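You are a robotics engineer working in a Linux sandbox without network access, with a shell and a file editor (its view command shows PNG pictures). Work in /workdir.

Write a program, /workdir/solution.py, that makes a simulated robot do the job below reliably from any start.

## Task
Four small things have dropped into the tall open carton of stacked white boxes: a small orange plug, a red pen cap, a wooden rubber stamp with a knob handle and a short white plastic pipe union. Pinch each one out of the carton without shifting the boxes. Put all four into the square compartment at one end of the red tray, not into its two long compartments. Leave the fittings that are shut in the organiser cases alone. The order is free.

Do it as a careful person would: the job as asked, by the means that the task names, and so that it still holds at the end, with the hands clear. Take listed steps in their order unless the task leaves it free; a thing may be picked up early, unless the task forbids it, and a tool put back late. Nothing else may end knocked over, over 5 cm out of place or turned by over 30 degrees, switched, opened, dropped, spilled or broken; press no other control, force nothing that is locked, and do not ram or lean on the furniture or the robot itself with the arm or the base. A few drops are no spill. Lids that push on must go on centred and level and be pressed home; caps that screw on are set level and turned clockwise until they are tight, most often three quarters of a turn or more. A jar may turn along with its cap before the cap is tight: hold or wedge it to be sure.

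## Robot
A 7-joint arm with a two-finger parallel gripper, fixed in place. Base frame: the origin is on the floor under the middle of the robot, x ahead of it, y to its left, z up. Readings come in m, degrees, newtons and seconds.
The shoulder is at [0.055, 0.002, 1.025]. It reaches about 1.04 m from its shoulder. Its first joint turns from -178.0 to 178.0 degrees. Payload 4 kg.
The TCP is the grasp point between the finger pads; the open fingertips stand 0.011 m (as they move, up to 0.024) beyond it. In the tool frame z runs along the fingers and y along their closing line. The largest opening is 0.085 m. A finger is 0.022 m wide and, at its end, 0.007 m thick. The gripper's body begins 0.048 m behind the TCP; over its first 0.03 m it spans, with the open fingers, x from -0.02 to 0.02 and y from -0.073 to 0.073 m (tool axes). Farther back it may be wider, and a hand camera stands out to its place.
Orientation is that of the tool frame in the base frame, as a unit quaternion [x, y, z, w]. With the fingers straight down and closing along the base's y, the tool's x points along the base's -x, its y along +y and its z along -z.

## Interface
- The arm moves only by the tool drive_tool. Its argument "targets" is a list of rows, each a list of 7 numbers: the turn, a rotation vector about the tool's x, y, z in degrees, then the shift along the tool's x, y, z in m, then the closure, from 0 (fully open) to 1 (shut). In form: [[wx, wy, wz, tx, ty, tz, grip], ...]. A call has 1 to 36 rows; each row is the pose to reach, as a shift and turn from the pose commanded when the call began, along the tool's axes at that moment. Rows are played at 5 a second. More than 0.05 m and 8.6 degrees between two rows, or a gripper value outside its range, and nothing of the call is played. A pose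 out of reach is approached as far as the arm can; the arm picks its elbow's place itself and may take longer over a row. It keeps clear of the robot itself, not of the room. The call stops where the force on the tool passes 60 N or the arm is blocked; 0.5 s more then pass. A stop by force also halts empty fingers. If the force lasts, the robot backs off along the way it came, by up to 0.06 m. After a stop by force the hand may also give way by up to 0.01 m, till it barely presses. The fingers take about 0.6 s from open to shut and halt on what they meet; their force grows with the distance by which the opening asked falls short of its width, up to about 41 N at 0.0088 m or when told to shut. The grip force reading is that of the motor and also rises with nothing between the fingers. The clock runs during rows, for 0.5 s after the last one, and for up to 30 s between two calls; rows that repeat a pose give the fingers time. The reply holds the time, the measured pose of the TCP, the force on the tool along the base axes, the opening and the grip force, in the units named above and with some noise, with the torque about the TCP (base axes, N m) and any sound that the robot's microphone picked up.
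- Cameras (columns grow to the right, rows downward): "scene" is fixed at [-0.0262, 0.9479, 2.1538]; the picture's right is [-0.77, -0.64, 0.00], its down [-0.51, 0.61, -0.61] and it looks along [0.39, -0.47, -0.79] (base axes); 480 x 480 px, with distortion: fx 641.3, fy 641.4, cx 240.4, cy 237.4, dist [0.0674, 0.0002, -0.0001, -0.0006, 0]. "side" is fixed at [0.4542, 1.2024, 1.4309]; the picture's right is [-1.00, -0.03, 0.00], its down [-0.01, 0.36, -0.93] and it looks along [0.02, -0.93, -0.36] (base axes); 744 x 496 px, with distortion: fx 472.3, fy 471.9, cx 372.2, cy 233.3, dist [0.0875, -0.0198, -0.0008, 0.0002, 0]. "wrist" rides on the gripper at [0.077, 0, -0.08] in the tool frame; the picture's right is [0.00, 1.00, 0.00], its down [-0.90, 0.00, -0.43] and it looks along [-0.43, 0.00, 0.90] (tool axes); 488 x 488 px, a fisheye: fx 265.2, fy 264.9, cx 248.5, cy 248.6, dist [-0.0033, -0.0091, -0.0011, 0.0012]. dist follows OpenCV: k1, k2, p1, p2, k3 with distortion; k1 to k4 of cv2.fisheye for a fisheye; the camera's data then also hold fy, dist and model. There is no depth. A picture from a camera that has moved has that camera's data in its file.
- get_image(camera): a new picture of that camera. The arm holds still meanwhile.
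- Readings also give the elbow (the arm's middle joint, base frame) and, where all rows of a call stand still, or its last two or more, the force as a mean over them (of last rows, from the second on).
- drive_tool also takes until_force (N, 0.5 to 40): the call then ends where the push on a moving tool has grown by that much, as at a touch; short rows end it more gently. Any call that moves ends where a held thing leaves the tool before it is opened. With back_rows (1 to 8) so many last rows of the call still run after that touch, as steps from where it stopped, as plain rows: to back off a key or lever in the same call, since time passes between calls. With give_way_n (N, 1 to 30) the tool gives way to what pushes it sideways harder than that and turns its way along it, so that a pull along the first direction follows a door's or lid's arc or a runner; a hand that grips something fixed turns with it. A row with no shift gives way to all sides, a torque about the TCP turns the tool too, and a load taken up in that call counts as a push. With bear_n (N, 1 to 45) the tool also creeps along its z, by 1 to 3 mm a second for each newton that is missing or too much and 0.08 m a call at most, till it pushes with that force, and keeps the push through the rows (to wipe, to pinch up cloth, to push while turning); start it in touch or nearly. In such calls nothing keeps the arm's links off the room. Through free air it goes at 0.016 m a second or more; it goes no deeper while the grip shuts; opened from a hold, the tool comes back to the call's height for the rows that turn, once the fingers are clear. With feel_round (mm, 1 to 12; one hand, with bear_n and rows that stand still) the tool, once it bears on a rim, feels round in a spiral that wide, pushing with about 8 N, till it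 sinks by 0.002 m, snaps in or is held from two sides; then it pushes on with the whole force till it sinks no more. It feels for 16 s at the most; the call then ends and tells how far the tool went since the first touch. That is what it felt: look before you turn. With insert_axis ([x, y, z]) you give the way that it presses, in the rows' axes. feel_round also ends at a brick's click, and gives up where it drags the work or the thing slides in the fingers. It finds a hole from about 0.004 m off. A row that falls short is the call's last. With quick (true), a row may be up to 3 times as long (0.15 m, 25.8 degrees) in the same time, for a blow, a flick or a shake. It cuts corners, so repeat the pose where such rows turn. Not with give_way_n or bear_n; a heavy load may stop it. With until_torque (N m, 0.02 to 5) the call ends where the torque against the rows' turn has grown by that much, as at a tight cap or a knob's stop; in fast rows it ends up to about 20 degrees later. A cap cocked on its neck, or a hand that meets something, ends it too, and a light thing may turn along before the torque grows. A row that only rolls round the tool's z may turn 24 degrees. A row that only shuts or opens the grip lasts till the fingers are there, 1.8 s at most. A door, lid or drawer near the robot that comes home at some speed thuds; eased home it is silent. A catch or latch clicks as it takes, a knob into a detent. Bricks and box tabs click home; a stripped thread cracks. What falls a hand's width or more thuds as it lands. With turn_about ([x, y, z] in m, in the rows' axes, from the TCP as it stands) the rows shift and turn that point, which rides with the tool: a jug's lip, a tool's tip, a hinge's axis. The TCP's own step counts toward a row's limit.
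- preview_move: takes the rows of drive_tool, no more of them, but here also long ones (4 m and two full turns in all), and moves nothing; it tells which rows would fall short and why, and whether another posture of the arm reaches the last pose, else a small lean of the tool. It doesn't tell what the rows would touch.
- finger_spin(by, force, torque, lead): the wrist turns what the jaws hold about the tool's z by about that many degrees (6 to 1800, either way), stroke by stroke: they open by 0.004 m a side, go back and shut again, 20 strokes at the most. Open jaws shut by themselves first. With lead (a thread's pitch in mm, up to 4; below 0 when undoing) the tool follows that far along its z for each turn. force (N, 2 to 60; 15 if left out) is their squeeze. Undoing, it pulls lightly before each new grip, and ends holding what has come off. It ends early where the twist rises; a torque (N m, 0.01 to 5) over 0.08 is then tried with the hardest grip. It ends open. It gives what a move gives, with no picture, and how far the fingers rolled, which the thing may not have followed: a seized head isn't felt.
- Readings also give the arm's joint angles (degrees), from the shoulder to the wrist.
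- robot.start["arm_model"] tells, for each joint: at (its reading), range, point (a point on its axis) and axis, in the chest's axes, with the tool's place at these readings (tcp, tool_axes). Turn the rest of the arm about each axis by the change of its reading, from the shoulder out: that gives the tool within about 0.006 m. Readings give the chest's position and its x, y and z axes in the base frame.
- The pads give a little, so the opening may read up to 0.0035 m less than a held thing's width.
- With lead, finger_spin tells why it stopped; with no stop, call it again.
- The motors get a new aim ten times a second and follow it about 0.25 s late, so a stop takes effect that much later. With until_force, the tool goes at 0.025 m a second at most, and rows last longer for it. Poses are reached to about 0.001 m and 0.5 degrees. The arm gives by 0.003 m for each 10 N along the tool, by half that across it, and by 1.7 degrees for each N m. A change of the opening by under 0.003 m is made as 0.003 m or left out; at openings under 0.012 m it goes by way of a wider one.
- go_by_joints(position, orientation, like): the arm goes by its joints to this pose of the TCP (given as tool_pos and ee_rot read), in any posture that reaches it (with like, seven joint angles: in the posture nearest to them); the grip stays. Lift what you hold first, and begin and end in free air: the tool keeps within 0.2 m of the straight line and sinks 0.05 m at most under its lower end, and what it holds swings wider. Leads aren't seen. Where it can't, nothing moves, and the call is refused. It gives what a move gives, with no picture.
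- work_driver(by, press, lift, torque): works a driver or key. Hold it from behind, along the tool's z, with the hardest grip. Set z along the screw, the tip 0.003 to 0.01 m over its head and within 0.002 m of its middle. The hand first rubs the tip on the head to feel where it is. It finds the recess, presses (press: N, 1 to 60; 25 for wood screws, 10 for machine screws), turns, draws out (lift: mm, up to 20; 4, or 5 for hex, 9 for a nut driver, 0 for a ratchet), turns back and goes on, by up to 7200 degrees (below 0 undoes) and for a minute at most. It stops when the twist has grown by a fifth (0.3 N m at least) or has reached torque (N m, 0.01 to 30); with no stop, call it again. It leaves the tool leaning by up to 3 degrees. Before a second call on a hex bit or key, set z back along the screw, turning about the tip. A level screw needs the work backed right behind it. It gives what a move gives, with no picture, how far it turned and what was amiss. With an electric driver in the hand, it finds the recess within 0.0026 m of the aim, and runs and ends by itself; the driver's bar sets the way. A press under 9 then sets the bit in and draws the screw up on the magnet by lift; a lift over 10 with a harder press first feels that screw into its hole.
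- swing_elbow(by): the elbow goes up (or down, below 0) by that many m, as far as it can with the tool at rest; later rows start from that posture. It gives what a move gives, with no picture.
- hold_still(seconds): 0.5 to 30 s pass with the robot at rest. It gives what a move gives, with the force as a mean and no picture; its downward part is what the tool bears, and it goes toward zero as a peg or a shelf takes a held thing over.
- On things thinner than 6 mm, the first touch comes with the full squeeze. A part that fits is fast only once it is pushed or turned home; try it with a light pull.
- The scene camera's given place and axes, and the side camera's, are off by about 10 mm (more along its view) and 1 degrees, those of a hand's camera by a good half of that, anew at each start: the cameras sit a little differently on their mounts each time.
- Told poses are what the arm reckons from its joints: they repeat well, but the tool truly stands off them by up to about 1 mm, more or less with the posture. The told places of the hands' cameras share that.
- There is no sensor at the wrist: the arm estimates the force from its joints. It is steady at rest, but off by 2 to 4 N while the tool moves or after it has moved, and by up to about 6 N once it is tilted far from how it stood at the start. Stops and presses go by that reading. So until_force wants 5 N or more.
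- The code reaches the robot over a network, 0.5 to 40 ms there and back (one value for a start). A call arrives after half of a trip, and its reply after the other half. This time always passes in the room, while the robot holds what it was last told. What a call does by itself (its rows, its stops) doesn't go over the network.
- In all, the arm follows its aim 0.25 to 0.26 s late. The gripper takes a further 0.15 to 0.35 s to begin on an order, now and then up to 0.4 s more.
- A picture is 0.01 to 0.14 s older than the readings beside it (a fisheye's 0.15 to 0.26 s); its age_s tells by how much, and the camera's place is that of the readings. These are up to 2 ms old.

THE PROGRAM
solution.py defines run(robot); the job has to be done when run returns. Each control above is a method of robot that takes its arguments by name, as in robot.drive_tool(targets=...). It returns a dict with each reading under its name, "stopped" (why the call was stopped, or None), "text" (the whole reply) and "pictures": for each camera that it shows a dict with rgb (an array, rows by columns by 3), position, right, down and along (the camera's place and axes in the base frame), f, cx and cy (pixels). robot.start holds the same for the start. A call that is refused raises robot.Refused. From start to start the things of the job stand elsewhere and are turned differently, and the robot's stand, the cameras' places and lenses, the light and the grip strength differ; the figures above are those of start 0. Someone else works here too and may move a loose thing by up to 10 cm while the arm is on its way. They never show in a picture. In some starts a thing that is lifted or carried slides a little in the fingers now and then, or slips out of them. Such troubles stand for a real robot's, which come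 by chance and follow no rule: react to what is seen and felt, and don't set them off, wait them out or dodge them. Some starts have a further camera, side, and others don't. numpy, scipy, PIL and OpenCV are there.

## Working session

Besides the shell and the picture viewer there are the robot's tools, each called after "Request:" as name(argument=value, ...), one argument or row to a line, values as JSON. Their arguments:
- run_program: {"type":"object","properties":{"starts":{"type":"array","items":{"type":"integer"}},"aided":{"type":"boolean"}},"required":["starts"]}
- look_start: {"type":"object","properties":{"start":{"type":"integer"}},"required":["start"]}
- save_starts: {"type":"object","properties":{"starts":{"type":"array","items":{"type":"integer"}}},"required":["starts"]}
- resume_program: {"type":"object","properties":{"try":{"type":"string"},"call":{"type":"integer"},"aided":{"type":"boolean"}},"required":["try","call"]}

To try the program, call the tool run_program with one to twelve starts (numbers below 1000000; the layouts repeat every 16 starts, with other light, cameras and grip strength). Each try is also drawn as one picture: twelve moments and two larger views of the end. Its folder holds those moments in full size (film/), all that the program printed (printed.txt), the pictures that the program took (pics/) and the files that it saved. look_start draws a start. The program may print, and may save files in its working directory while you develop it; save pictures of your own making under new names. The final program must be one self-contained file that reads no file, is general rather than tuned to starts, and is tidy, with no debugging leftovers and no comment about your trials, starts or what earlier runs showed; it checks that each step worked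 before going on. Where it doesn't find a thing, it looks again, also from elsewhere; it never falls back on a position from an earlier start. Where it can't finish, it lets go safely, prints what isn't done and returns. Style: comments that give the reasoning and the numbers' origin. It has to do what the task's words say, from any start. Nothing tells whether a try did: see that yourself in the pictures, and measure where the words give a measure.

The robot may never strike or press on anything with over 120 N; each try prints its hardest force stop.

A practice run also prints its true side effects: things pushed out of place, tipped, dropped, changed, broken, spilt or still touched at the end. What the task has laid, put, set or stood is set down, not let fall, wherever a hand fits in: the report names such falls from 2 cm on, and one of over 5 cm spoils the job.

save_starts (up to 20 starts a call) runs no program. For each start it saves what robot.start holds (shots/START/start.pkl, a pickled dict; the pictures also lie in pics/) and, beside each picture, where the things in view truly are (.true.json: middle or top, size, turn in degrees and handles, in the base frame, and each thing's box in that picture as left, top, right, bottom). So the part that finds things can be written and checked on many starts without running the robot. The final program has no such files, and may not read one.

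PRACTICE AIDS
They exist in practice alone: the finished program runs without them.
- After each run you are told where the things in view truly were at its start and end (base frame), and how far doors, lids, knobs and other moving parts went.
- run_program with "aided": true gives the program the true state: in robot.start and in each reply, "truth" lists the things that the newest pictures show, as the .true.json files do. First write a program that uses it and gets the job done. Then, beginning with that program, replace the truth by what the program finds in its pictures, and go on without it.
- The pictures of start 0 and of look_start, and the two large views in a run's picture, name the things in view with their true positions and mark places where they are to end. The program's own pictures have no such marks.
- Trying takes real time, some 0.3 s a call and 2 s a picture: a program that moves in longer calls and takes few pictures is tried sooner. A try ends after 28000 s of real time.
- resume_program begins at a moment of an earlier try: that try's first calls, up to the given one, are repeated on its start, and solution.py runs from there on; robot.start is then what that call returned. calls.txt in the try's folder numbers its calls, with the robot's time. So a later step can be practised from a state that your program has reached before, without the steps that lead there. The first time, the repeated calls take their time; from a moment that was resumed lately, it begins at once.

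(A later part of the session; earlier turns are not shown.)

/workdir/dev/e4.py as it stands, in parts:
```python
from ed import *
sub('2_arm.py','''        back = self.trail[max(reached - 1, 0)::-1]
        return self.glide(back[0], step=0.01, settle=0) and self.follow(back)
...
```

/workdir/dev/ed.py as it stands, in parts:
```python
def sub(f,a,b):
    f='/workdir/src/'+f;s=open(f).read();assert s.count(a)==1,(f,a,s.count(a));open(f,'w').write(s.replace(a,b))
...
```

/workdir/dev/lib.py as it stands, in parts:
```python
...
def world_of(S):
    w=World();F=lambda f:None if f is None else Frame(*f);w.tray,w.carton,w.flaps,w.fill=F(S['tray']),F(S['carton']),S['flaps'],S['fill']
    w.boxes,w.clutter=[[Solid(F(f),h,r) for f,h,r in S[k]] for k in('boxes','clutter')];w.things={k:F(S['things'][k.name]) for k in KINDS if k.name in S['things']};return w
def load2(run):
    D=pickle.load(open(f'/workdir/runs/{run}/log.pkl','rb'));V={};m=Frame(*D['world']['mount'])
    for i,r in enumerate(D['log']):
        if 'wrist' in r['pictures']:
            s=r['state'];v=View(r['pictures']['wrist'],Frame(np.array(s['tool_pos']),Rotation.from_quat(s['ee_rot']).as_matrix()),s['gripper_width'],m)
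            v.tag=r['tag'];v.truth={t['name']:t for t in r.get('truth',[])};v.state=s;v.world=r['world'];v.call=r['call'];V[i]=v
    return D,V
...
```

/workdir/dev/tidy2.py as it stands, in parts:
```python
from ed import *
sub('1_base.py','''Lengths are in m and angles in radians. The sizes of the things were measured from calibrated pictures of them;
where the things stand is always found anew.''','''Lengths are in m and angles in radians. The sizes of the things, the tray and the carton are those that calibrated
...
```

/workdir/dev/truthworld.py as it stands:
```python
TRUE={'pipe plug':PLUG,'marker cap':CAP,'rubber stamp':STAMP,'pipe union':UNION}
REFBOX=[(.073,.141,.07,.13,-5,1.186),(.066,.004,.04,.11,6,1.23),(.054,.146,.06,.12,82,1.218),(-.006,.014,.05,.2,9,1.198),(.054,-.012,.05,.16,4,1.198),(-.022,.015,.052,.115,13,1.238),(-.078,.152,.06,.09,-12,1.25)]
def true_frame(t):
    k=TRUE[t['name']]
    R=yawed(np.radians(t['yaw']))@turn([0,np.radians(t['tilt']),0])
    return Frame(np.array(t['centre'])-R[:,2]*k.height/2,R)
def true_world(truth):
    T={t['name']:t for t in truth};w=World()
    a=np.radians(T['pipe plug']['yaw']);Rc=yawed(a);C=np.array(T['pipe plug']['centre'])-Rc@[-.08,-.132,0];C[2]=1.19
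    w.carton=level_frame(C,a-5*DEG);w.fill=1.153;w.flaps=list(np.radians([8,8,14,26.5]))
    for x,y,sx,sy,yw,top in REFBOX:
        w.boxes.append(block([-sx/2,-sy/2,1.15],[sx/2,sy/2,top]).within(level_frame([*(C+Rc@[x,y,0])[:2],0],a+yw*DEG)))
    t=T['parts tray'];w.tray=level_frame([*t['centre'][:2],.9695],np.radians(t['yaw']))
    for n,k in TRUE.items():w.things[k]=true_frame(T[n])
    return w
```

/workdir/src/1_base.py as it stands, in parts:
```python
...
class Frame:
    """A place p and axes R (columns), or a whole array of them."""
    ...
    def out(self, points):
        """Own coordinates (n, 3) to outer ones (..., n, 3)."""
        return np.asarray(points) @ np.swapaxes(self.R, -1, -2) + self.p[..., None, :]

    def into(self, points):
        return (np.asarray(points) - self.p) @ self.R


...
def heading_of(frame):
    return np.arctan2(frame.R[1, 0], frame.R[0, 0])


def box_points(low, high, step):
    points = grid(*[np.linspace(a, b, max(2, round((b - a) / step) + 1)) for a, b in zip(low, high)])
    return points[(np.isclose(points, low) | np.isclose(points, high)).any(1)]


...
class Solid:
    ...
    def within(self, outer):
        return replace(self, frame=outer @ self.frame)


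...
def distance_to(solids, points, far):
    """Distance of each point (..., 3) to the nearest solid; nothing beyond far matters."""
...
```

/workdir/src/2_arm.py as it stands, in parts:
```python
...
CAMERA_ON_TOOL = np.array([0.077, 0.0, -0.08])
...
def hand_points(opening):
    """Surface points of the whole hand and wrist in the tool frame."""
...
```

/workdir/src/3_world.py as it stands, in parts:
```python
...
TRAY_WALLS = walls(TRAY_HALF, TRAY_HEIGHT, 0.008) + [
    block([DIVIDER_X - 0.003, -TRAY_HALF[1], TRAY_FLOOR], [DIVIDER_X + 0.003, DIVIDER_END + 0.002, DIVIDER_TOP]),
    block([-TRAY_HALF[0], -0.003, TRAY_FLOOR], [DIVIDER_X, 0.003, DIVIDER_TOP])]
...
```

```bash
cd /workdir/dev; cat lib.py caselib.py resume.py lg.sh build.sh tail.py handm.py; ls ../runs
```

```text
import sys,pickle,json,time,glob,os
os.environ['OMP_NUM_THREADS']=os.environ['OPENBLAS_NUM_THREADS']='1'
for _f in sorted(glob.glob('/workdir/src/[1-9]*.py'))+['/workdir/dev/truthworld.py']: exec(compile(open(_f).read(),_f,'exec'))
np.set_printoptions(precision=4,suppress=True,linewidth=200)
ID=Frame(np.zeros(3),np.eye(3))
def load(run,tags=None,cal=True):
    D=pickle.load(open(f'/workdir/runs/{run}/log.pkl','rb'));V=[]
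    for r in D['log']:
        if 'wrist' in r['pictures'] and (tags is None or r['tag'].split()[0] in tags):
            s=r['state'];v=View(r['pictures']['wrist'],Frame(np.array(s['tool_pos']),Rotation.from_quat(s['ee_rot']).as_matrix()),s['gripper_width'],ID)
            v.tag=r['tag'];v.truth={t['name']:t for t in r.get('truth',[])};v.state=s;V.append(v)
    if cal:
        f=f'/workdir/dev/cache/{run}.npy'
        if not os.path.exists(f):
            m,_=calibrate([v for v in V if v.tag.split()[0] in('sweep','carton','tray','hover','over','left','end','lifted','survey')]);np.save(f,np.c_[m.p,m.R])
        a=np.load(f);D['mount']=Frame(a[:,0],a[:,1:])
        for v in V:v.remount(D['mount'])
    return D,V
def draw(v,items,centre=None,half=60,zoom=3,edges=False,gain=1):
    im=np.clip(v.rgb[...,::-1]*float(gain),0,255).astype(np.uint8);c=np.array([244,244]) if centre is None else v.project(centre)
    o=np.clip(c-half,0,488-2*half).astype(int);im=cv2.resize(im[o[1]:o[1]+2*half,o[0]:o[0]+2*half],None,fx=zoom,fy=zoom,interpolation=cv2.INTER_CUBIC)
    P=lambda u:((u-o+.5)*zoom-.5).round().astype(int)
    if edges:
        for u in P(v.edges[0]):
            if 0<=u[0]<im.shape[1] and 0<=u[1]<im.shape[0]: im[u[1],u[0]]=(255,255,0)
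    for pts,col in items:
        for u in P(v.project(pts)):cv2.circle(im,(int(u[0]),int(u[1])),1,col,-1)
    return im
def sheet(ims,n,f='w.png'):
    ims=list(ims);ims+=[ims[0]*0]*(-len(ims)%n);cv2.imwrite('/workdir/dev/'+f,np.vstack([np.hstack(ims[i:i+n]) for i in range(0,len(ims),n)]))
def world_of(S):
    w=World();F=lambda f:None if f is None else Frame(*f);w.tray,w.carton,w.flaps,w.fill=F(S['tray']),F(S['carton']),S['flaps'],S['fill']
    w.boxes,w.clutter=[[Solid(F(f),h,r) for f,h,r in S[k]] for k in('boxes','clutter')];w.things={k:F(S['things'][k.name]) for k in KINDS if k.name in S['things']};return w
def load2(run):
    D=pickle.load(open(f'/workdir/runs/{run}/log.pkl','rb'));V={};m=Frame(*D['world']['mount'])
    for i,r in enumerate(D['log']):
        if 'wrist' in r['pictures']:
            s=r['state'];v=View(r['pictures']['wrist'],Frame(np.array(s['tool_pos']),Rotation.from_quat(s['ee_rot']).as_matrix()),s['gripper_width'],m)
            v.tag=r['tag'];v.truth={t['name']:t for t in r.get('truth',[])};v.state=s;v.world=r['world'];v.call=r['call'];V[i]=v
    return D,V
def layout(run):
    s=int(run.split('start')[1].split('_')[0])%16
    return true_world(json.load(open(f'/workdir/shots/{s}/pics/000_scene.true.json'))['things'])
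def plan_map(w,tw,scale=700):
    im=np.zeros((int(.95*scale),int(.65*scale),3),np.uint8);c=tw.carton;P=lambda q:np.c_[(.4+q[:,0])*scale,(.3-q[:,1])*scale].astype(np.int32)
    for b in tw.boxes:
        for p in P(c.into(b.frame.out(rim_outline(b.half[:2],.005).points))):im[p[1],p[0]]=255
    for b in sorted(w.obstacles(),key=lambda b:b.frame.p[2]+b.half[2]):
        q=c.into(b.frame.out(grid([-1,1],[-1,1],[-1,1])*b.half));cv2.polylines(im,[cv2.convexHull(P(q))],True,[int(x) for x in cv2.applyColorMap(np.uint8([[np.clip((q[:,2].max()+.27)/.36*255,0,255)]]),cv2.COLORMAP_TURBO)[0,0]],1)
    return im
from lib import *
def case(run,call):
    """Planner with the world as of the first picture after / last before a call, and the new clutter"""
    D=pickle.load(open(f'../runs/{run}/log.pkl','rb'))
    after=[r for r in D['log'] if r['call']>call];before=[r for r in D['log'] if r['call']<=call]
    w=world_of((after[0] if after else D)['world']);f=f'cache/P_{run}.npy'
    class R:start=D['start']
    arm=Arm(R);arm.state=before[-1]['state']
    if os.path.exists(f):w.clutter=[];w.clutter=find_clutter(np.load(f),w,arm.shoulder)
    return Planner(arm,w)
"""resume.py RUN LOGINDEX 'python statements after restore' : appends a dev tail that restores the job's state"""
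import sys,pickle,base64,subprocess,numpy as np
run,i,code=sys.argv[1],int(sys.argv[2]),sys.argv[3]
D=pickle.load(open(f'../runs/{run}/log.pkl','rb'))
S=dict(world=D['log'][i]['world'],start={k:v for k,v in D['start'].items() if k not in('pictures','truth')})
subprocess.run(['sh','build.sh'])
open('../solution.py','a').write(f'''
import base64
_S=pickle.loads(base64.b64decode({base64.b64encode(pickle.dumps(S))!r}))
def survey(self):
    S=_S['world'];w=self.world;F=lambda f:None if f is None else Frame(*f);w.tray,w.carton,w.flaps,w.fill=F(S['tray']),F(S['carton']),S['flaps'],S['fill']
    w.boxes,w.clutter=[[Solid(F(f),h,r) for f,h,r in S[k]] for k in('boxes','clutter')];w.things={{k:F(S['things'][k.name]) for k in KINDS if k.name in S['things']}}
    self.mount=F(S['mount']);self.arm.closure=float(np.clip(1-self.arm.opening/FULL_OPENING,0,1))
    {code}
Job.survey=survey
_arm=Arm.__init__
def _init(s,robot):
    class R:start=_S['start']
    _arm(s,R);s.robot,s.state=robot,robot.start
Arm.__init__=_init
''')
#!/bin/sh
# compact log: lg.sh RUN FROM TO
awk -v a=$2 -v b=$3 '/^[0-9]/{n=$1} n>=a&&n<=b' /workdir/runs/$1/log.txt | grep -v -E 'settle.* fit (-|0\.[01]|0\.2[0-4])|tour go|picture [0-9]+ .*tour' | sed -E 's/drive_tool //; s/ +/ /g; s/; the commanded.*//; s/ [0-9.]+s$//' | cut -c1-${4:-170}
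#!/bin/sh
cd /workdir; cat src/[1-9]*.py > solution.py; [ "$1" = final ] || cat dev/tail.py >> solution.py; [ "$1" = sabo ] && cat dev/sabo.py >> solution.py
python -m py_compile solution.py && wc -l solution.py


import pickle, time, sys, traceback
_run = run
class Rec:
    def __init__(s,robot):
        s.r=robot;s.start=robot.start;s.Refused=robot.Refused;s.log=[];s.state=robot.start;s.f=open('log.txt','w');s.n=0;s.job=None;s.t0=time.time()
    def say(s,*a): print(*a,file=s.f,flush=True)
    def __getattr__(s,n):
        def call(**k):
            try:r=getattr(s.r,n)(**k)
            except s.Refused as e:s.say('  ## refused',n,e);raise
            s.n+=1;tag=[f.name for f in traceback.extract_stack()[:-1] if hasattr(Job,f.name) and f.name not in('work','look','travel','transfer','crossed','go_off')]
            if n=='get_image':
                s.log.append(dict(r,tag=' '.join(tag),call=s.n,world=snap(s.job),state={a:b for a,b in s.state.items() if a not in('pictures','truth')}));s.say(s.n,'picture',len(s.log)-1,*tag)
            else:
                s.state=r;s.say(s.n,*tag,n,len(k.get('targets',[])),k.get('until_force',''),'t',r['time_s'],r['tool_pos'],'F',r['wrist_force'],'w',r['gripper_width'],r['grip_force'],'q',np.round(r['joint angles']).astype(int).tolist(),r['stopped'] or '',*[l for l in r['text'].split('\n') if ':' not in l[:16] or 'sound' in l][1:2])
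            return r
        return call
def snap(j):
    w=j.world;F=lambda f:None if f is None else (f.p,f.R)
    return dict(mount=F(j.mount),tray=F(w.tray),carton=F(w.carton),flaps=list(w.flaps),fill=w.fill,boxes=[(F(b.frame),b.half,b.round) for b in w.boxes],clutter=[(F(b.frame),b.half,b.round) for b in w.clutter],things={k.name:F(f) for k,f in w.things.items()},load=j.load and (j.load.kind.name,F(j.load.held),j.load.width))
def run(robot):
    np.set_printoptions(precision=4,suppress=True,linewidth=200)
    rec=Rec(robot);G=globals();init=Job.__init__
    def _init(s,r): init(s,r);rec.job=s
    Job.__init__=_init
    def trace(owner,name,show):
        f=owner[name] if isinstance(owner,dict) else getattr(owner,name)
        def g(*a,**k):
            t=time.time();r=f(*a,**k);rec.say('     ',name,show(a,r),'%.1fs'%(time.time()-t));return r
        owner.__setitem__(name,g) if isinstance(owner,dict) else setattr(owner,name,g)
    trace(G,'settle',lambda a,r:f'{a[0].name} {len(a[2])}v {a[0].middle(r[0])} up {r[0].R[2,2]:.2f} moved {np.linalg.norm(a[0].middle(r[0])-a[0].middle(a[1]))*1000:.1f} fit {r[1]:.2f}')
    trace(G,'find_thing',lambda a,r:f'{a[0].name} {r[1]:.2f}')
    trace(G,'best_fit',lambda a,r:f'{r[0] and r[0].p} {r[1]:.2f}')
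    trace(G,'calibrate',lambda a,r:f'{r[0].p} {len(r[1])}')
    trace(G,'find_clutter',lambda a,r:len(r));trace(G,'find_boxes',lambda a,r:len(r));trace(G,'find_flaps',lambda a,r:np.degrees(r));trace(G,'find_fill',lambda a,r:r)
    L=lambda p,m:'lean %d twist %d room %.1f'%(round(np.linalg.norm(p.arm.lean_and_twist(m.tool)[0])/DEG),round(wrap(p.arm.lean_and_twist(m.tool)[1]-p.arm.azimuth(m.tool.p))/DEG),float(m.room)*1000)
    trace(Planner,'pick',lambda a,r:a[1].name+' '+L(a[0],r[0])+f' w {r[0].load.width} span {r[0].span} away {r[0].away}')
    trace(Planner,'hook',lambda a,r:r and L(a[0],r)+f' pull {r.pull} away {r.away} tool {r.tool.p}')
    sd=Planner.set_down
    def _sd(s,*a):
        r=sd(s,*a)
        if sys._getframe(1).f_code.co_name!='pick':rec.say('      set_down',L(s,r),r.tool.p,'merit %.1f up %.2f'%(r.merit,(r.tool@a[0].held).R[2,2]))
        return r
    Planner.set_down=_sd
    G['print']=lambda *a,**k:(__import__('builtins').print(*a,**k),None if k else rec.say('##',*a))
    try: _run(rec)
    finally:
        pickle.dump(dict(log=rec.log,start=robot.start,world=snap(rec.job)),open('log.pkl','wb'));rec.say('real',round(time.time()-rec.t0),'cpu',round(time.process_time()),'MB',__import__('resource').getrusage(0).ru_maxrss//1024)
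from load import *
import itertools
def box_points(lo,hi,step):
    ax=[np.linspace(a,b,max(2,int(round((b-a)/step))+1)) for a,b in zip(lo,hi)]
    P=np.stack(np.meshgrid(*ax),-1).reshape(-1,3)
    return P[(np.isclose(P,lo)|np.isclose(P,hi)).any(1)]
def tube(r,z0,z1,step):
    a,z=np.meshgrid(np.linspace(0,2*np.pi,int(2*np.pi*r/step)+1,endpoint=False),np.linspace(z0,z1,int(abs(z1-z0)/step)+2))
    return np.c_[r*np.cos(a).ravel(),r*np.sin(a).ravel(),z.ravel()]
def hand(w):
    y=.037-(.0853-w)/2;z=np.sqrt(.0575**2-y*y);a=np.arctan2(.037,.044)-np.arctan2(y,z)
    hinge=np.array([.0132,-.0775]);knee=hinge+[y,z];heel=knee+[.018,-.0065]
    motor=np.array([.0306,-.0835]);crank=motor+.0317*np.array([np.cos(a-.119),np.sin(a-.119)])
    tip=knee[1]+.0445
    P=[box_points([-.011,w/2,tip-.0375],[.011,w/2+.0075,tip],.005),box_points([-.0075,w/2+.0075,tip-.0375],[.0075,w/2+.0135,tip-.004],.006)]
    for A,B,hx,r in ((hinge,knee,.0195,.006),(knee,heel,.0135,.0055),(heel,crank,.0135,.006),(crank,motor,.01,.007)):
        d=B-A;L=np.linalg.norm(d);d=d/L;Q=box_points([-hx,-r,-r*.7],[hx,r,L+r*.7],.007)
        P.append(np.c_[Q[:,0],A+Q[:,1:2]*[d[1],-d[0]]+Q[:,2:]*d])
    P=np.vstack(P);P=np.vstack([P,P*[1,-1,1]])
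    return np.vstack([P,tube(.038,-.1,-.142,.01),tube(.042,-.142,-.33,.015),box_points([-.032,-.0425,-.1],[.032,.0425,-.075],.01),box_points([-.03,-.02,-.075],[.03,.02,-.064],.01),
      box_points([-.061,-.018,-.117],[-.035,.018,-.08],.007),box_points([.064,-.015,-.114],[.103,.015,-.078],.008),box_points([.04,-.047,-.17],[.08,.047,-.144],.01)])
if __name__=='__main__':
  out=[]
  for st,cam,I in ((0,'side',(0,1,2,3)),(10,'side',(0,1,2,3)),(9,'scene',(0,1,2,3))):
    D=pickle.load(open(f'../runs/003_start{st}/log.pkl','rb'));L=[r for r in D['log'] if r['tag']=='hand' and cam in r['pictures']];row=[];P=hand(.0853)
    L=[L[i] for i in I];Vs=[View(r['pictures'][cam]) for r in L];U=[v.project(P@Rot.from_quat(r['state']['ee_rot']).as_matrix().T+r['state']['tool_pos']) for v,r in zip(Vs,L)]
    from scipy import ndimage as ni
    dark=P[:,2]>-.135;G=[cv2.GaussianBlur(v.rgb.mean(2),(0,0),1) for v in Vs]
    sh=min(itertools.product(np.arange(-20,20,.5),repeat=2),key=lambda s:sum(np.minimum(ni.map_coordinates(g,(u[dark][::3]+s)[:,::-1].T,order=1,mode='nearest'),130).mean() for g,u in zip(G,U)))
    for v,u in zip(Vs,U):
        u=u+sh;c=(u[dark].min(0)+u[dark].max(0))/2;S=2.6
        im=cv2.warpAffine(v.rgb,np.float32([[S,0,180-S*c[0]],[0,S,240-S*c[1]]]),(360,440),flags=cv2.INTER_CUBIC);im=(255*(im/255.)**.6).astype(np.uint8)
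        m=np.zeros(im.shape[:2],np.uint8)
        for q in (u-c)*S+[180,240]:cv2.circle(m,tuple(np.round(q).astype(int)),0,1,-1)
        m=cv2.morphologyEx(m,cv2.MORPH_CLOSE,cv2.getStructuringElement(2,(19,19)));cv2.drawContours(im,cv2.findContours(m,cv2.RETR_EXTERNAL,1)[0],-1,(255,0,0),1)
        row.append(im)
    out.append(np.hstack(row))
  print(len(P));cv2.imwrite('w.png',np.vstack(out)[:,:,::-1])
002_start0
003_start0
003_start10
003_start3
003_start5
003_start6
003_start9
004_start0
004_start3
005_start1
005_start2
005_start4
005_start5
005_start6
005_start7
005_start8
005_start9
006_start0
006_start10
006_start11
006_start5
007_start17
007_start18
007_start19
007_start20
007_start22
007_start23
007_start24
007_start25
008_start12
008_start13
008_start14
008_start15
008_start18
008_start20
009_start28
009_start29
009_start30
009_start31
009_start34
009_start36
010_start33
010_start35
010_start37
010_start38
010_start39
010_start40
010_start48
011_start64
011_start65
011_start66
011_start69
011_start70
011_start73
011_start77
012_start41
012_start42
012_start43
012_start44
012_start45
012_start46
012_start47
013_start81
013_start83
013_start85
013_start87
013_start92
013_start95
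014_start95
015_start92
016_start92
```

```bash
cd /workdir/dev; sh lg.sh 013_start85 335 356 230; cat > c85.py <<'E'
from lib import *
D,V=load2('013_start85')
for i in (106,107,108,109):
    v=V[i];w=world_of(v.world);s=v.state
    T=Frame(np.array(s['tool_pos']),Rotation.from_quat(s['ee_rot']).as_matrix())
    print(i,v.tag,v.call,T.p,'tray',w.tray.p,np.degrees(heading_of(w.tray)))
    print('  truth',{k:(t.get('middle') or t.get('top'),t.get('turn')) for k,t in v.truth.items() if 'tray' in k})
    print('  camera in tray',w.tray.into(T.out([CAMERA_ON_TOOL])),'tcp',w.tray.into(T.p))
    H=hand_points(round(s['gripper_width'],3));d=distance_to([x.within(w.tray) for x in TRAY_WALLS],T.out(H),.05);print('  min',d.min(),H[d.argmin()])
    for n,B in (('bracket',box_points([.032,-.015,-.11],[.064,.015,-.077],.004)),('cam',box_points([.064,-.015,-.11],[.099,.015,-.077],.003))):
        d=distance_to([x.within(w.tray) for x in TRAY_WALLS],T.out(B),.05);print('  ',n,d.min(),B[d.argmin()])
E
python c85.py
```

```text
 settle orange plug 4v [ 0.396 -0.0001 0.8944] up 1.00 moved 2.2 fit 0.40
 settle red pen cap 4v [ 0.4185 -0.0682 0.8827] up 0.00 moved 4.7 fit 0.25
 find_thing red pen cap 0.20
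 settle rubber stamp 4v [ 0.4374 -0.021 0.9256] up 1.00 moved 2.2 fit 0.50
 settle pipe union 4v [0.3921 0.1667 0.9033] up 0.00 moved 1.7 fit 0.57
 find_thing pipe union 0.57
 pick pipe union lean 25 twist -153 room 8.8 w 0.038 span 0.038 away [-0.0055 -0.0455 0.0984]
339 close_in 5 t 802.5 [0.3506, 0.2144, 1.1484] F [-0.8, -1.4, -1.9] w 0.0541 0.0 q [43, -8, -3, 99, 12, 70, 24] 
340 close_in go cross 36 t 810.3 [0.3999, 0.1428, 1.1483] F [0.7, 0.1, -0.8] w 0.0541 0.0 q [13, 0, 11, 92, -24, 82, -117] 
341 close_in go cross 2 t 811.2 [0.4007, 0.1416, 1.1487] F [-1.5, 0.6, -0.7] w 0.0541 0.0 q [13, 1, 11, 92, -25, 84, -124] 
342 close_in go cross 9 10 t 817.8 [0.4016, 0.1394, 1.0134] F [-0.9, -1.6, -0.9] w 0.0541 0.0 q [11, 6, 11, 112, -30, 62, -110] 
343 picture 107 close_in
344 close_in 8 8 t 823.3 [0.4065, 0.1859, 0.9151] F [-0.8, -0.7, -2.3] w 0.0541 0.1 q [19, 17, 11, 121, -41, 44, -103] 
345 picture 108 close_in
346 pinch 5 t 825.3 [0.4065, 0.1859, 0.9154] F [-0.7, -0.6, -2.3] w 0.038 32.7 q [19, 17, 11, 121, -41, 44, -103] 
347 pinch 5 t 827.0 [0.4089, 0.1479, 1.0136] F [1.8, 2.3, -1.7] w 0.038 33.3 q [16, 8, 15, 110, -30, 62, -111] 
 set_down lean 14 twist -48 room 3.4 [ 0.3793 -0.012 0.9431] merit -6.4 up -0.27
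348 deliver go cross 15 10 t 836.1 [0.3792, -0.0128, 1.0807] F [-0.1, -0.8, -1.0] w 0.0375 33.3 q [10, 11, 12, 89, 1, 94, -48] 
349 picture 109 deliver
 best_fit [0.3361 0.0652 0.9686] 0.16
106 hunt look_round tour 338 [0.3506 0.2144 1.1484] tray [0.3331 0.0638 0.9686] -45.017423355997835
  truth {'parts tray': (None, None)}
  camera in tray [[-0.1454  0.1597  0.2694]] tcp [-0.0941  0.1188  0.1798]
  min 0.05 [-0.011   0.0425 -0.0265]
   bracket 0.05 [ 0.032 -0.015 -0.11 ]
   cam 0.05 [ 0.064 -0.015 -0.11 ]
107 close_in 343 [0.4016 0.1394 1.0134] tray [0.3331 0.0638 0.9686] -45.017423355997835
  truth {'parts tray': (None, None)}
  camera in tray [[0.0258 0.0045 0.0883]] tcp [-0.005   0.1019  0.0448]
  min 0.033022765 [0.011  0.027  0.0203]
   bracket 0.05 [ 0.032 -0.015 -0.11 ]
   cam 0.05 [ 0.064 -0.015 -0.11 ]
108 close_in 345 [0.4065 0.1859 0.9151] tray [0.3331 0.0638 0.9686] -45.017423355997835
  truth {'parts tray': (None, None)}
  camera in tray [[-0.0036  0.0412 -0.009 ]] tcp [-0.0345  0.1382 -0.0535]
  min 0.008786522 [ 0.032   0.0142 -0.075 ]
   bracket -0.0031508682 [ 0.048  -0.0112 -0.077 ]
   cam 0.009052148 [ 0.064 -0.015 -0.077]
109 deliver 349 [ 0.3792 -0.0128  1.0807] tray [0.3331 0.0638 0.9686] -45.017423355997835
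  truth {'parts tray': (None, None)}
  camera in tray [[ 0.1739 -0.014   0.1806]] tcp [ 0.0868 -0.0216  0.1121]
  min 0.05 [-0.011   0.0185 -0.0145]
   bracket 0.05 [ 0.032 -0.015 -0.11 ]
   cam 0.05 [ 0.064 -0.015 -0.11 ]
```

```bash
cd /workdir/dev; cat plantest2.py; cat ed.py; cat > e9.py <<'E'
from ed import *
sub('2_arm.py' if False else '1_base.py','xx','xx') if False else None
E
grep -n "# camera" ../src/*.py
```

```text
from caselib import *
for run in sys.argv[1:]:
    D=pickle.load(open(f'../runs/{run}/log.pkl','rb'));r=next(r for r in D['log'] if 'close_in' in r['tag']);pl=case(run,r['call']-1);w,arm=pl.world,pl.arm;out=run;t=time.time();del D
    for n,k in enumerate(KINDS):
        try:
            g,res=pl.pick(k,KINDS[n+1:]);p=pl.set_down(g.load,res);del w.things[k];body=np.vstack([hand_points(round(g.load.width,3)),g.load.body])
            over=pl.way_out(p.tool,(TRAY_HEIGHT+.02)*UP)[-1];legs=pl.route(pl.lift(g.tool,body,g.away)[-1],pl.way_out(p.tool,(TRAY_HEIGHT+.05)*UP)[-1],body,w.obstacles()+w.floors())
            P=over.out(body);low=(w.beyond(P[P[:,2]<w.bench+LOW])[0]>0).any()
            w.things[k]=p.tool@g.load.held;out+=f' | {k.name[-4:]} {g.room*1000:.1f} {p.room*1000:.1f} {len(legs)} {"low" if low else ""}'
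        except Trouble as e:out+=f' | {e}'
    print(out,'%.0fs'%(time.time()-t),flush=True)
def sub(f,a,b):
    f='/workdir/src/'+f;s=open(f).read();assert s.count(a)==1,(f,a,s.count(a));open(f,'w').write(s.replace(a,b))
def between(f,a,b,new):
    f='/workdir/src/'+f;s=open(f).read();i=s.index(a);j=s.index(b,i) if b else len(s);open(f,'w').write(s[:i]+new+s[j:])
../src/2_arm.py:43:        box_points([0.064, -0.015, -0.11], [0.099, 0.015, -0.077], 0.011),      # camera
```

```bash
cd /workdir/dev; rm e9.py; R="012_start41 012_start42 012_start43 012_start44 012_start45 012_start46 012_start47 010_start33 010_start35 010_start37 010_start39 010_start40 010_start48 009_start34 009_start36"; cp -r ../src /tmp/src_nob; (sed 's#/workdir/src/#/tmp/src_nob/#' lib.py > /tmp/libnob.py); python - <<'E'
from ed import *
sub('2_arm.py',"""box_points([0.064, -0.015, -0.11], [0.099, 0.015, -0.077], 0.011),      # camera""","""box_points([0.036, -0.015, -0.11], [0.099, 0.015, -0.077], 0.008),      # camera on its bracket""")
E
sed 's/from caselib import \*/import sys;sys.path.insert(0,"\/tmp");exec(open("caselib.py").read().replace("from lib","from libnob"))/' plantest2.py > /tmp/pt_nob.py
python /tmp/pt_nob.py $R > o1.txt 2>&1 & python plantest2.py $R > o2.txt 2>&1; wait; cat o1.txt; echo; cat o2.txt
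```

```text
012_start41 | plug 9.0 5.2 3  |  cap 9.0 8.0 3  | tamp 9.0 8.8 3  | nion 6.7 6.7 4  20s
012_start42 | plug 9.0 7.4 3  |  cap 9.0 9.0 3  | tamp 9.0 7.9 3  | nion 9.0 8.4 3  13s
012_start43 | plug 9.0 4.9 3  |  cap 9.0 9.0 3  | tamp 9.0 3.4 3  | nion 9.0 5.1 3  12s
012_start44 | plug 9.0 8.6 3  |  cap 9.0 8.7 3  | tamp 9.0 6.4 3  | nion 9.0 5.4 3  14s
012_start45 | plug 9.0 7.5 3  |  cap 9.0 9.0 3  | tamp 9.0 3.3 3  | nion 9.0 2.4 3  7s
012_start46 | plug 9.0 5.2 3  |  cap 9.0 9.0 3  | tamp 9.0 7.9 3  | nion 9.0 8.4 3  15s
012_start47 | plug 9.0 7.7 3  |  cap 9.0 9.0 3  | tamp 9.0 9.0 3  | nion 9.0 7.2 3  9s
010_start33 | plug 9.0 8.3 3  |  cap 9.0 9.0 3  | tamp 9.0 7.9 3  | nion 9.0 8.4 3  10s
010_start35 | plug 9.0 7.8 3  |  cap 9.0 9.0 3  | tamp 9.0 7.9 3  | nion 4.9 8.4 3  13s
010_start37 | plug 9.0 6.2 3  |  cap 9.0 9.0 3  | tamp 9.0 8.2 3  | nion 9.0 8.4 3  13s
010_start39 | plug 9.0 4.2 3  |  cap 9.0 8.8 3  | tamp 9.0 8.5 3  | nion 9.0 9.0 3  16s
010_start40 | plug 9.0 6.9 3  |  cap 9.0 9.0 3  | tamp 9.0 9.0 3  | nion 9.0 9.0 3  12s
010_start48 | plug 9.0 6.0 3  |  cap 9.0 4.1 3  | tamp 9.0 2.9 3  | nion 9.0 7.3 3  12s
009_start34 | plug 9.0 4.2 3  |  cap 9.0 9.0 3  | tamp 9.0 8.1 3  | nion 9.0 7.7 3  9s
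009_start36 | plug 9.0 7.4 3  |  cap 9.0 8.9 3  | tamp 9.0 6.2 3  | nion 9.0 4.3 3  11s

012_start41 | plug 9.0 5.6 3  |  cap 9.0 8.0 3  | tamp 9.0 8.8 3  | nion 6.7 6.7 4  20s
012_start42 | plug 9.0 7.4 3  |  cap 9.0 9.0 3  | tamp 9.0 7.9 3  | nion 9.0 8.4 3  13s
012_start43 | plug 9.0 4.9 3  |  cap 9.0 9.0 3  | tamp 9.0 3.4 3  | nion 9.0 5.1 3  12s
012_start44 | plug 9.0 8.6 3  |  cap 9.0 8.7 3  | tamp 9.0 6.4 3  | nion 9.0 5.4 3  14s
012_start45 | plug 9.0 7.5 3  |  cap 9.0 9.0 3  | tamp 9.0 3.3 3  | nion 9.0 2.4 3  7s
012_start46 | plug 9.0 5.2 3  |  cap 9.0 9.0 3  | tamp 9.0 7.9 3  | nion 9.0 8.4 3  14s
012_start47 | plug 9.0 7.7 3  |  cap 9.0 9.0 3  | tamp 9.0 9.0 3  | nion 9.0 7.2 3  9s
010_start33 | plug 9.0 8.3 3  |  cap 9.0 9.0 3  | tamp 9.0 7.9 3  | nion 9.0 8.4 3  10s
010_start35 | plug 9.0 7.8 3  |  cap 9.0 9.0 3  | tamp 9.0 7.9 3  | nion 4.9 8.4 3  13s
010_start37 | plug 9.0 6.2 3  |  cap 9.0 9.0 3  | tamp 9.0 8.2 3  | nion 9.0 8.4 3  13s
010_start39 | plug 9.0 4.2 3  |  cap 9.0 8.8 3  | tamp 9.0 8.5 3  | nion 9.0 9.0 3  16s
010_start40 | plug 9.0 6.9 3  |  cap 9.0 9.0 3  | tamp 9.0 9.0 3  | nion 9.0 9.0 3  13s
010_start48 | plug 9.0 6.0 3  |  cap 9.0 4.1 3  | tamp 9.0 2.9 3  | nion 9.0 7.3 3  12s
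009_start34 | plug 9.0 4.2 3  |  cap 9.0 9.0 3  | tamp 9.0 8.1 3  | nion 9.0 7.7 3  10s
009_start36 | plug 9.0 7.4 3  |  cap 9.0 8.9 3  | tamp 9.0 6.2 3  | nion 9.0 4.3 3  11s
```

```bash
cd /workdir/dev; python resume.py 013_start95 25 'self.transfer(PLUG,KINDS[1:],False);raise Trouble("test end")'; sh lg.sh 010_start38 60 82 200 | head -50
```

```text
2322 solution.py
 calibrate [-0.0036 0.0031 -0.0035] 1388
 best_fit [0.4261 0.5266 0.9691] 0.64
 best_fit [0.6759 0.2025 1.1896] 0.30
 find_flaps [14. 30. 10. 14.]
 find_fill -0.03925984405458084
 settle orange plug 12v [0.6383 0.3547 1.1621] up 1.00 moved 1.6 fit 0.62
 find_thing orange plug 0.62
 settle red pen cap 12v [0.5426 0.3088 1.1736] up 1.00 moved 2.1 fit 0.55
 find_thing red pen cap 0.55
 settle rubber stamp 12v [0.4918 0.2811 1.192 ] up 1.00 moved 1.6 fit 0.54
 find_thing rubber stamp 0.54
 settle pipe union 12v [0.7383 0.2933 1.1927] up 1.00 moved 1.8 fit 0.46
 find_thing pipe union 0.46
 find_boxes 31
 find_clutter 30
 pick orange plug lean 25 twist 0 room 9.0 w 0.023 span 0.023 away [0. 0. 0.0537]
66 close_in 5 t 142.3 [0.3691, 0.3741, 1.371] F [0.8, -1.5, 1.4] w 0.0395 0.1 q [35, 21, -15, 24, -8, 112, 33] 
67 close_in go 16 t 146.0 [0.6327, 0.3519, 1.2371] F [0.5, -2.1, 0.9] w 0.0395 0.0 q [31, 41, -1, 16, 1, 98, 0] 
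68 picture 24 close_in
 settle orange plug 1v [0.638 0.3547 1.1621] up 1.00 moved 0.4 fit 0.53
 settle pipe union 1v [0.7379 0.2928 1.1927] up 1.00 moved 0.6 fit 0.59
69 close_in 6 8 t 149.5 [0.6335, 0.3521, 1.1844] F [-0.5, -0.3, -0.8] w 0.0395 0.0 q [32, 35, 1, 38, -1, 82, 1] 
70 picture 25 close_in
 settle orange plug 1v [0.6631 0.2897 1.1632] up 1.00 moved 1.5 fit 0.58
 find_thing orange plug 0.58
 settle pipe union 1v [0.738 0.2921 1.1927] up 1.00 moved 1.2 fit 0.49
71 close_in back_off 6 t 151.6 [0.6339, 0.3523, 1.2372] F [-0.3, -0.9, 1.1] w 0.0395 0.1 q [32, 40, 2, 18, -2, 96, 0] 
## no clear grasp for the orange plug; looking again
72 recover hold_still 0 t 154.1 [0.6339, 0.3523, 1.2372] F [-0.3, -0.9, 1.1] w 0.0395 0.1 q [32, 40, 2, 18, -2, 96, 0] 
74 look_round tour open_hand 5 t 158.4 [0.6625, 0.2575, 1.3333] F [-2.4, -0.1, 0.6] w 0.0851 0.1 q [12, 34, -9, 18, -12, 93, 36] 
 settle orange plug 4v [0.663 0.2899 1.1632] up 1.00 moved 0.2 fit 0.54
 settle red pen cap 4v [0.5423 0.3083 1.1736] up 1.00 moved 0.6 fit 0.69
 settle rubber stamp 4v [0.4915 0.2808 1.192 ] up 1.00 moved 0.4 fit 0.57
 settle pipe union 4v [0.738 0.2929 1.1927] up 1.00 moved 0.5 fit 0.58
## no clear grasp for the orange plug; looking again
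82 recover hold_still 0 t 171.0 [0.5353, 0.386, 1.3328] F [-1.3, -0.3, 1.3] w 0.0851 0.1 q [51, 33, -5, 17, 31, 102, -1] 
```

Request:
resume_program(
  try="013_start95",
  call=69,
)

```text
start 95: the program ran to its end; ended at 249 s after 38 calls; force stops 0; side effects: none; picture: runs/017_start95/film.png
truly, at the start (base frame, m): pipe plug middle [0.636, 0.424, 1.163], turned -135.0 degrees; parts tray middle [0.417, 0.658, 0.926], turned -135.0 degrees; rubber stamp middle [0.513, 0.315, 1.192], turned -45.0 degrees; marker cap middle [0.542, 0.377, 1.174], turned -135.0 degrees; pipe union middle [0.701, 0.401, 1.193], turned -37.0 degrees; right tall carton flap middle [0.561, 0.181, 1.117], turned to 262.0 degrees (shut 0.0, open 190.0); diode box middle [0.629, 0.224, 1.212], turned -129.0 degrees; hose kit box middle [0.556, 0.313, 1.108], turned -140.0 degrees; relay box middle [0.626, 0.245, 1.176], turned -131.0 degrees; hose kit box middle [0.691, 0.152, 1.11], turned -140.0 degrees; breaker box middle [0.721, 0.123, 1.171], turned -140.0 degrees; lamp box middle [0.739, 0.134, 1.202], turned -53.0 degrees; level sender box middle [0.688, 0.27, 1.177], turned -126.0 degrees; tall carton middle [0.673, 0.274, 1.035], turned -135.0 degrees; solenoid box middle [0.699, 0.279, 1.218], turned -122.0 degrees; front tall carton flap middle [0.51, 0.465, 1.117], turned to 243.5 degrees (shut 0.0, open 190.0)
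truly, at the end (base frame, m): pipe plug middle [0.324, 0.604, 0.896], turned -71.0 degrees; parts tray middle [0.417, 0.658, 0.926], turned -135.0 degrees; rubber stamp middle [0.513, 0.315, 1.192], turned -45.0 degrees; marker cap middle [0.542, 0.377, 1.174], turned -135.0 degrees; pipe union middle [0.7, 0.401, 1.193], turned -37.0 degrees; front tall carton flap middle [0.51, 0.465, 1.117], turned to 243.6 degrees (shut 0.0, open 190.0); hose kit box middle [0.556, 0.313, 1.108], turned -140.0 degrees; right flat organiser latch middle [0.623, 0.819, 0.892], turned to -0.0 degrees (shut 0.0, open 75.0); hose kit box middle [0.655, 0.397, 1.108], turned -140.0 degrees; right taped organiser latch middle [0.653, 0.82, 0.969], turned to -0.0 degrees (shut 0.0, open 75.0)
truly, parts that move: right tall carton flap turns from 0 (shut) to 190 (open) degrees: 262 at the start, 262 to 262 on the way, 262 at the end; front tall carton flap turns from 0 (shut) to 190 (open) degrees: 243.5 at the start, 243.5 to 243.6 on the way, 243.6 at the end; left tall carton flap turns from 0 (shut) to 190 (open) degrees: 256 at the start, 256 to 256.1 on the way, 256.1 at the end; right taped organiser latch turns from 0 (shut) to 75 (open) degrees: -0 at the start, -0 to -0 on the way, -0 at the end; right flat organiser latch turns from 0 (shut) to 75 (open) degrees: -0 at the start, -0 to -0 on the way, -0 at the end
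Giving up: test end
Not seen in the square compartment: red pen cap, rubber stamp, pipe union
```

```bash
cd /workdir/dev; sh lg.sh 017_start95 0 40 200; python resume.py 010_start38 25 'self.transfer(PLUG,KINDS[1:],False);raise Trouble("test end")'
```

```text
 hook lean 50 twist -21 room 7.8 pull [-0.052 0.03 0. ] away [0. 0. 0.0397] tool [0.6703 0.3607 1.1943]
1 survey close_in 5 t 151.0 [0.6327, 0.4205, 1.2344] F [-2.8, -3.6, -1.9] w 0.0 19.0 q [43, 42, 38, 19, -33, 91, 6] 
2 survey close_in go cross 1 t 151.9 [0.6322, 0.4203, 1.2603] F [-1.4, -0.6, -1.6] w 0.0 18.3 q [43, 41, 38, 18, -33, 90, 6] 
3 survey close_in go cross 6 t 153.8 [0.6701, 0.3611, 1.2591] F [-2.6, -2.6, -3.1] w 0.0 18.5 q [59, 49, 60, 18, -6, 89, -18] 
4 survey close_in go cross 4 t 155.1 [0.6711, 0.36, 1.2336] F [-0.2, -1.4, -1.3] w 0.0 18.5 q [58, 51, 60, 19, -6, 90, -18] 
5 survey close_in go swing_elbow 0 t 156.7 [0.6711, 0.36, 1.2337] F [-1.3, -1.0, -1.2] w 0.0 18.4 q [56, 49, 41, 18, 11, 90, -21] 
6 picture 0 survey close_in
 settle pipe union 1v [0.7015 0.4 1.1911] up 1.00 moved 0.5 fit 0.56
7 survey close_in draw_out lower 1 10 t 158.6 [0.67, 0.3604, 1.2056] F [0.6, -1.6, -3.8] w 0.0 18.9 q [59, 48, 42, 27, 12, 85, -24] 
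8 survey close_in draw_out lower 22 5 t 162.0 [0.6693, 0.3609, 1.1965] F [-0.7, -2.0, -1.0] w 0.0 19.1 q [60, 48, 42, 30, 13, 83, -25] stopped in row 15: the force on the tool changed by as much as wa
9 survey close_in draw_out 6 12 t 165.5 [0.6176, 0.3911, 1.1956] F [0.2, -1.7, -2.7] w 0.0 18.3 q [67, 46, 43, 35, 15, 84, -29] 
10 survey close_in draw_out back_off 5 t 167.1 [0.6175, 0.3907, 1.2351] F [-0.9, -2.1, -1.4] w 0.0 18.7 q [62, 48, 42, 20, 14, 94, -24] 
 hook None
 pick orange plug lean 28 twist -40 room 4.1 w 0.023 span 0.023 away [0. 0. 0.0508]
11 survey close_in go cross 8 t 176.0 [0.6258, 0.3838, 1.2344] F [-1.1, -1.9, -3.5] w 0.0 18.4 q [49, 42, 30, 19, -4, 94, -38] 
12 survey close_in 5 t 177.9 [0.6258, 0.3838, 1.2344] F [-1.0, -1.9, -3.5] w 0.0329 0.0 q [49, 42, 30, 19, -4, 94, -38] 
13 picture 1 survey close_in
 settle orange plug 1v [0.6693 0.3611 1.1615] up 1.00 moved 2.9 fit 0.55
 find_thing orange plug 0.55
 settle pipe union 1v [0.7013 0.4006 1.1911] up 1.00 moved 0.5 fit 0.56
 hook lean 55 twist -32 room 6.7 pull [-0.026 0.015 0. ] away [0. 0. 0.0407] tool [0.6589 0.3676 1.1933]
14 survey close_in 5 t 183.1 [0.6258, 0.3838, 1.2343] F [-1.0, -1.9, -3.5] w 0.0 18.7 q [49, 42, 30, 19, -4, 94, -38] 
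15 survey close_in go cross 10 t 185.6 [0.6586, 0.3672, 1.2339] F [0.9, -2.8, -2.0] w 0.0 18.8 q [59, 52, 44, 18, 16, 92, -32] 
16 picture 2 survey close_in
 settle pipe union 1v [0.7013 0.4004 1.1911] up 1.00 moved 0.4 fit 0.59
17 survey close_in draw_out lower 1 10 t 187.5 [0.6592, 0.3675, 1.2056] F [-1.1, -3.2, -1.0] w 0.0 18.5 q [62, 51, 44, 26, 17, 87, -35] 
18 survey close_in draw_out lower 23 5 t 191.5 [0.6588, 0.3678, 1.1953] F [1.7, -1.8, -0.7] w 0.0 18.6 q [63, 50, 45, 31, 17, 84, -37] stopped in row 17: the force on the tool changed by as much as wa
19 survey close_in draw_out 5 12 t 193.8 [0.633, 0.3831, 1.1944] F [-2.3, -1.9, 0.7] w 0.0 18.4 q [66, 50, 45, 31, 18, 86, -38] 
20 survey close_in draw_out back_off 5 t 195.3 [0.6333, 0.383, 1.2346] F [-0.2, -3.1, -1.6] w 0.0 18.1 q [62, 51, 44, 20, 17, 93, -34] 
 hook None
 pick orange plug lean 30 twist -1 room 8.0 w 0.023 span 0.026 away [0. 0. 0.0446]
21 survey close_in go cross 9 t 216.9 [0.6428, 0.3774, 1.2343] F [-1.2, -2.3, -0.5] w 0.0 18.4 q [47, 42, 26, 19, 0, 92, 0] 
22 survey close_in 5 t 219.0 [0.6427, 0.3775, 1.2336] F [0.7, -1.7, -0.9] w 0.042 0.1 q [46, 43, 25, 17, -1, 93, 0] 
23 picture 3 survey close_in
 settle orange plug 1v [0.6488 0.3736 1.1615] up 1.00 moved 1.1 fit 0.50
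 settle pipe union 1v [0.7008 0.4001 1.1911] up 1.00 moved 1.0 fit 0.55
24 survey close_in 5 8 t 222.1 [0.6449, 0.3777, 1.1897] F [-1.6, -1.5, -2.4] w 0.042 0.0 q [47, 44, 25, 22, -1, 92, 0] 
25 picture 4 survey close_in
 settle orange plug 1v [0.6488 0.3741 1.1615] up 1.00 moved 0.5 fit 0.49
 settle pipe union 1v [0.7009 0.4003 1.1911] up 1.00 moved 0.9 fit 0.51
26 survey pinch 5 t 224.5 [0.6449, 0.3777, 1.1898] F [-1.4, -1.8, -1.8] w 0.0244 20.9 q [47, 44, 25, 22, -1, 92, 0] 
27 survey pinch 2 t 225.5 [0.6447, 0.3775, 1.2346] F [-0.7, -1.8, -1.4] w 0.0244 20.3 q [46, 42, 25, 19, 0, 92, 0] 
 set_down lean 25 twist 27 room 1.8 [0.3266 0.6018 0.9219] merit -2.4 up 1.00
28 survey deliver go cross 1 t 226.9 [0.6447, 0.3775, 1.2584] F [0.6, -0.7, -2.9] w 0.0244 20.8 q [46, 41, 25, 17, 0, 92, 0] 
29 survey deliver go cross 18 t 231.0 [0.3266, 0.6022, 1.2602] F [-2.4, -1.4, -2.7] w 0.0244 20.5 q [60, 38, 2, 18, -16, 98, 29] 
30 survey deliver go cross 12 t 233.9 [0.3275, 0.6015, 1.059] F [-0.6, -1.2, -1.4] w 0.0244 20.8 q [61, 33, 3, 63, -17, 63, 40] 
31 picture 5 survey deliver
 best_fit [0.4181 0.6556 0.9668] 0.42
 set_down lean 25 twist 27 room 1.8 [0.3266 0.6018 0.9219] merit -2.4 up 1.00
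32 survey deliver go cross 4 t 236.0 [0.3263, 0.6017, 1.0293] F [-2.2, -1.7, -3.5] w 0.0244 20.9 q [61, 34, 2, 67, -18, 59, 41] 
33 survey deliver lower 4 10 t 240.3 [0.3266, 0.6018, 0.9341] F [-1.8, -0.5, -0.8] w 0.0244 20.6 q [60, 39, 1, 78, -20, 44, 46] 
34 survey deliver lower 23 5 t 243.4 [0.3266, 0.6018, 0.927] F [-1.6, -1.3, 0.0] w 0.0244 21.0 q [60, 39, 1, 78, -20, 43, 46] stopped in row 13: the force on the tool changed by as much as was asked
35 survey deliver lower 16 5 t 245.2 [0.3271, 0.602, 0.927] F [-0.8, -1.2, -0.9] w 0.0244 20.5 q [60, 39, 1, 78, -21, 43, 46] stopped in row 7: the force on the tool changed by as much as was asked
36 survey deliver release 5 t 247.0 [0.327, 0.6018, 0.9268] F [-0.8, -1.3, -1.6] w 0.0329 0.1 q [60, 39, 1, 78, -21, 43, 46] 
37 survey deliver release back_off 8 t 249.1 [0.3271, 0.6018, 1.034] F [-0.2, -1.6, -2.7] w 0.0329 0.1 q [61, 34, 2, 67, -17, 59, 40] 
38 picture 6 survey deliver
 settle orange plug 1v [0.3252 0.6043 0.8984] up 1.00 moved 1.1 fit 0.45
## Giving up: test end
## Not seen in the square compartment: red pen cap, rubber stamp, pipe union
real 195 cpu 39 MB 185
2322 solution.py
```

Request:
resume_program(
  try="010_start38",
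  call=69,
)

```text
start 38: the program ran to its end; ended at 264 s after 30 calls; force stops 0; side effects: none; picture: runs/018_start38/film.png
truly, at the start (base frame, m): pipe plug middle [0.636, 0.354, 1.163], turned -135.0 degrees; parts tray middle [0.424, 0.525, 0.926], turned -118.0 degrees; rubber stamp middle [0.491, 0.28, 1.192], turned 116.0 degrees; marker cap middle [0.542, 0.307, 1.174], turned -135.0 degrees; pipe union middle [0.736, 0.292, 1.193], turned 8.0 degrees; right tall carton flap middle [0.561, 0.11, 1.117], turned to 262.0 degrees (shut 0.0, open 190.0); hose kit box middle [0.556, 0.243, 1.108], turned -140.0 degrees; diode box middle [0.629, 0.154, 1.212], turned -129.0 degrees; relay box middle [0.626, 0.174, 1.176], turned -131.0 degrees; hose kit box middle [0.691, 0.081, 1.11], turned -140.0 degrees; breaker box middle [0.721, 0.052, 1.171], turned -140.0 degrees; level sender box middle [0.688, 0.199, 1.177], turned -126.0 degrees; lamp box middle [0.739, 0.063, 1.202], turned -53.0 degrees; tall carton middle [0.673, 0.204, 1.035], turned -135.0 degrees; solenoid box middle [0.699, 0.209, 1.218], turned -122.0 degrees; front tall carton flap middle [0.51, 0.394, 1.117], turned to 243.5 degrees (shut 0.0, open 190.0)
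truly, at the end (base frame, m): pipe plug middle [0.382, 0.382, 0.896], turned -178.0 degrees; parts tray middle [0.424, 0.525, 0.926], turned -118.0 degrees; rubber stamp middle [0.491, 0.28, 1.192], turned 116.0 degrees; marker cap middle [0.542, 0.307, 1.174], turned -135.0 degrees; pipe union middle [0.737, 0.292, 1.193], turned 8.0 degrees; front tall carton flap middle [0.51, 0.394, 1.117], turned to 243.6 degrees (shut 0.0, open 190.0); hose kit box middle [0.556, 0.243, 1.108], turned -140.0 degrees; hose kit box middle [0.656, 0.326, 1.108], turned -140.0 degrees; right tall carton flap middle [0.561, 0.11, 1.117], turned to 262.0 degrees (shut 0.0, open 190.0); tall carton middle [0.673, 0.204, 1.035], turned -135.0 degrees; relay box middle [0.626, 0.174, 1.176], turned -131.0 degrees; diode box middle [0.629, 0.154, 1.212], turned -129.0 degrees; level sender box middle [0.688, 0.199, 1.177], turned -126.0 degrees; solenoid box middle [0.699, 0.209, 1.218], turned -122.0 degrees; left tall carton flap middle [0.792, 0.303, 1.114], turned to 256.0 degrees (shut 0.0, open 190.0); hose kit box middle [0.691, 0.081, 1.11], turned -140.0 degrees
truly, parts that move: right tall carton flap turns from 0 (shut) to 190 (open) degrees: 262 at the start, 262 to 262 on the way, 262 at the end; front tall carton flap turns from 0 (shut) to 190 (open) degrees: 243.5 at the start, 243.5 to 243.6 on the way, 243.6 at the end; left tall carton flap turns from 0 (shut) to 190 (open) degrees: 256 at the start, 256 to 256 on the way, 256 at the end; right flat organiser latch turns from 0 (shut) to 75 (open) degrees: -0 at the start, -0 to -0 on the way, -0 at the end; right taped organiser latch turns from 0 (shut) to 75 (open) degrees: -0 at the start, -0 to -0 on the way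, -0 at the end
Giving up: test end
Not seen in the square compartment: red pen cap, rubber stamp, pipe union
```

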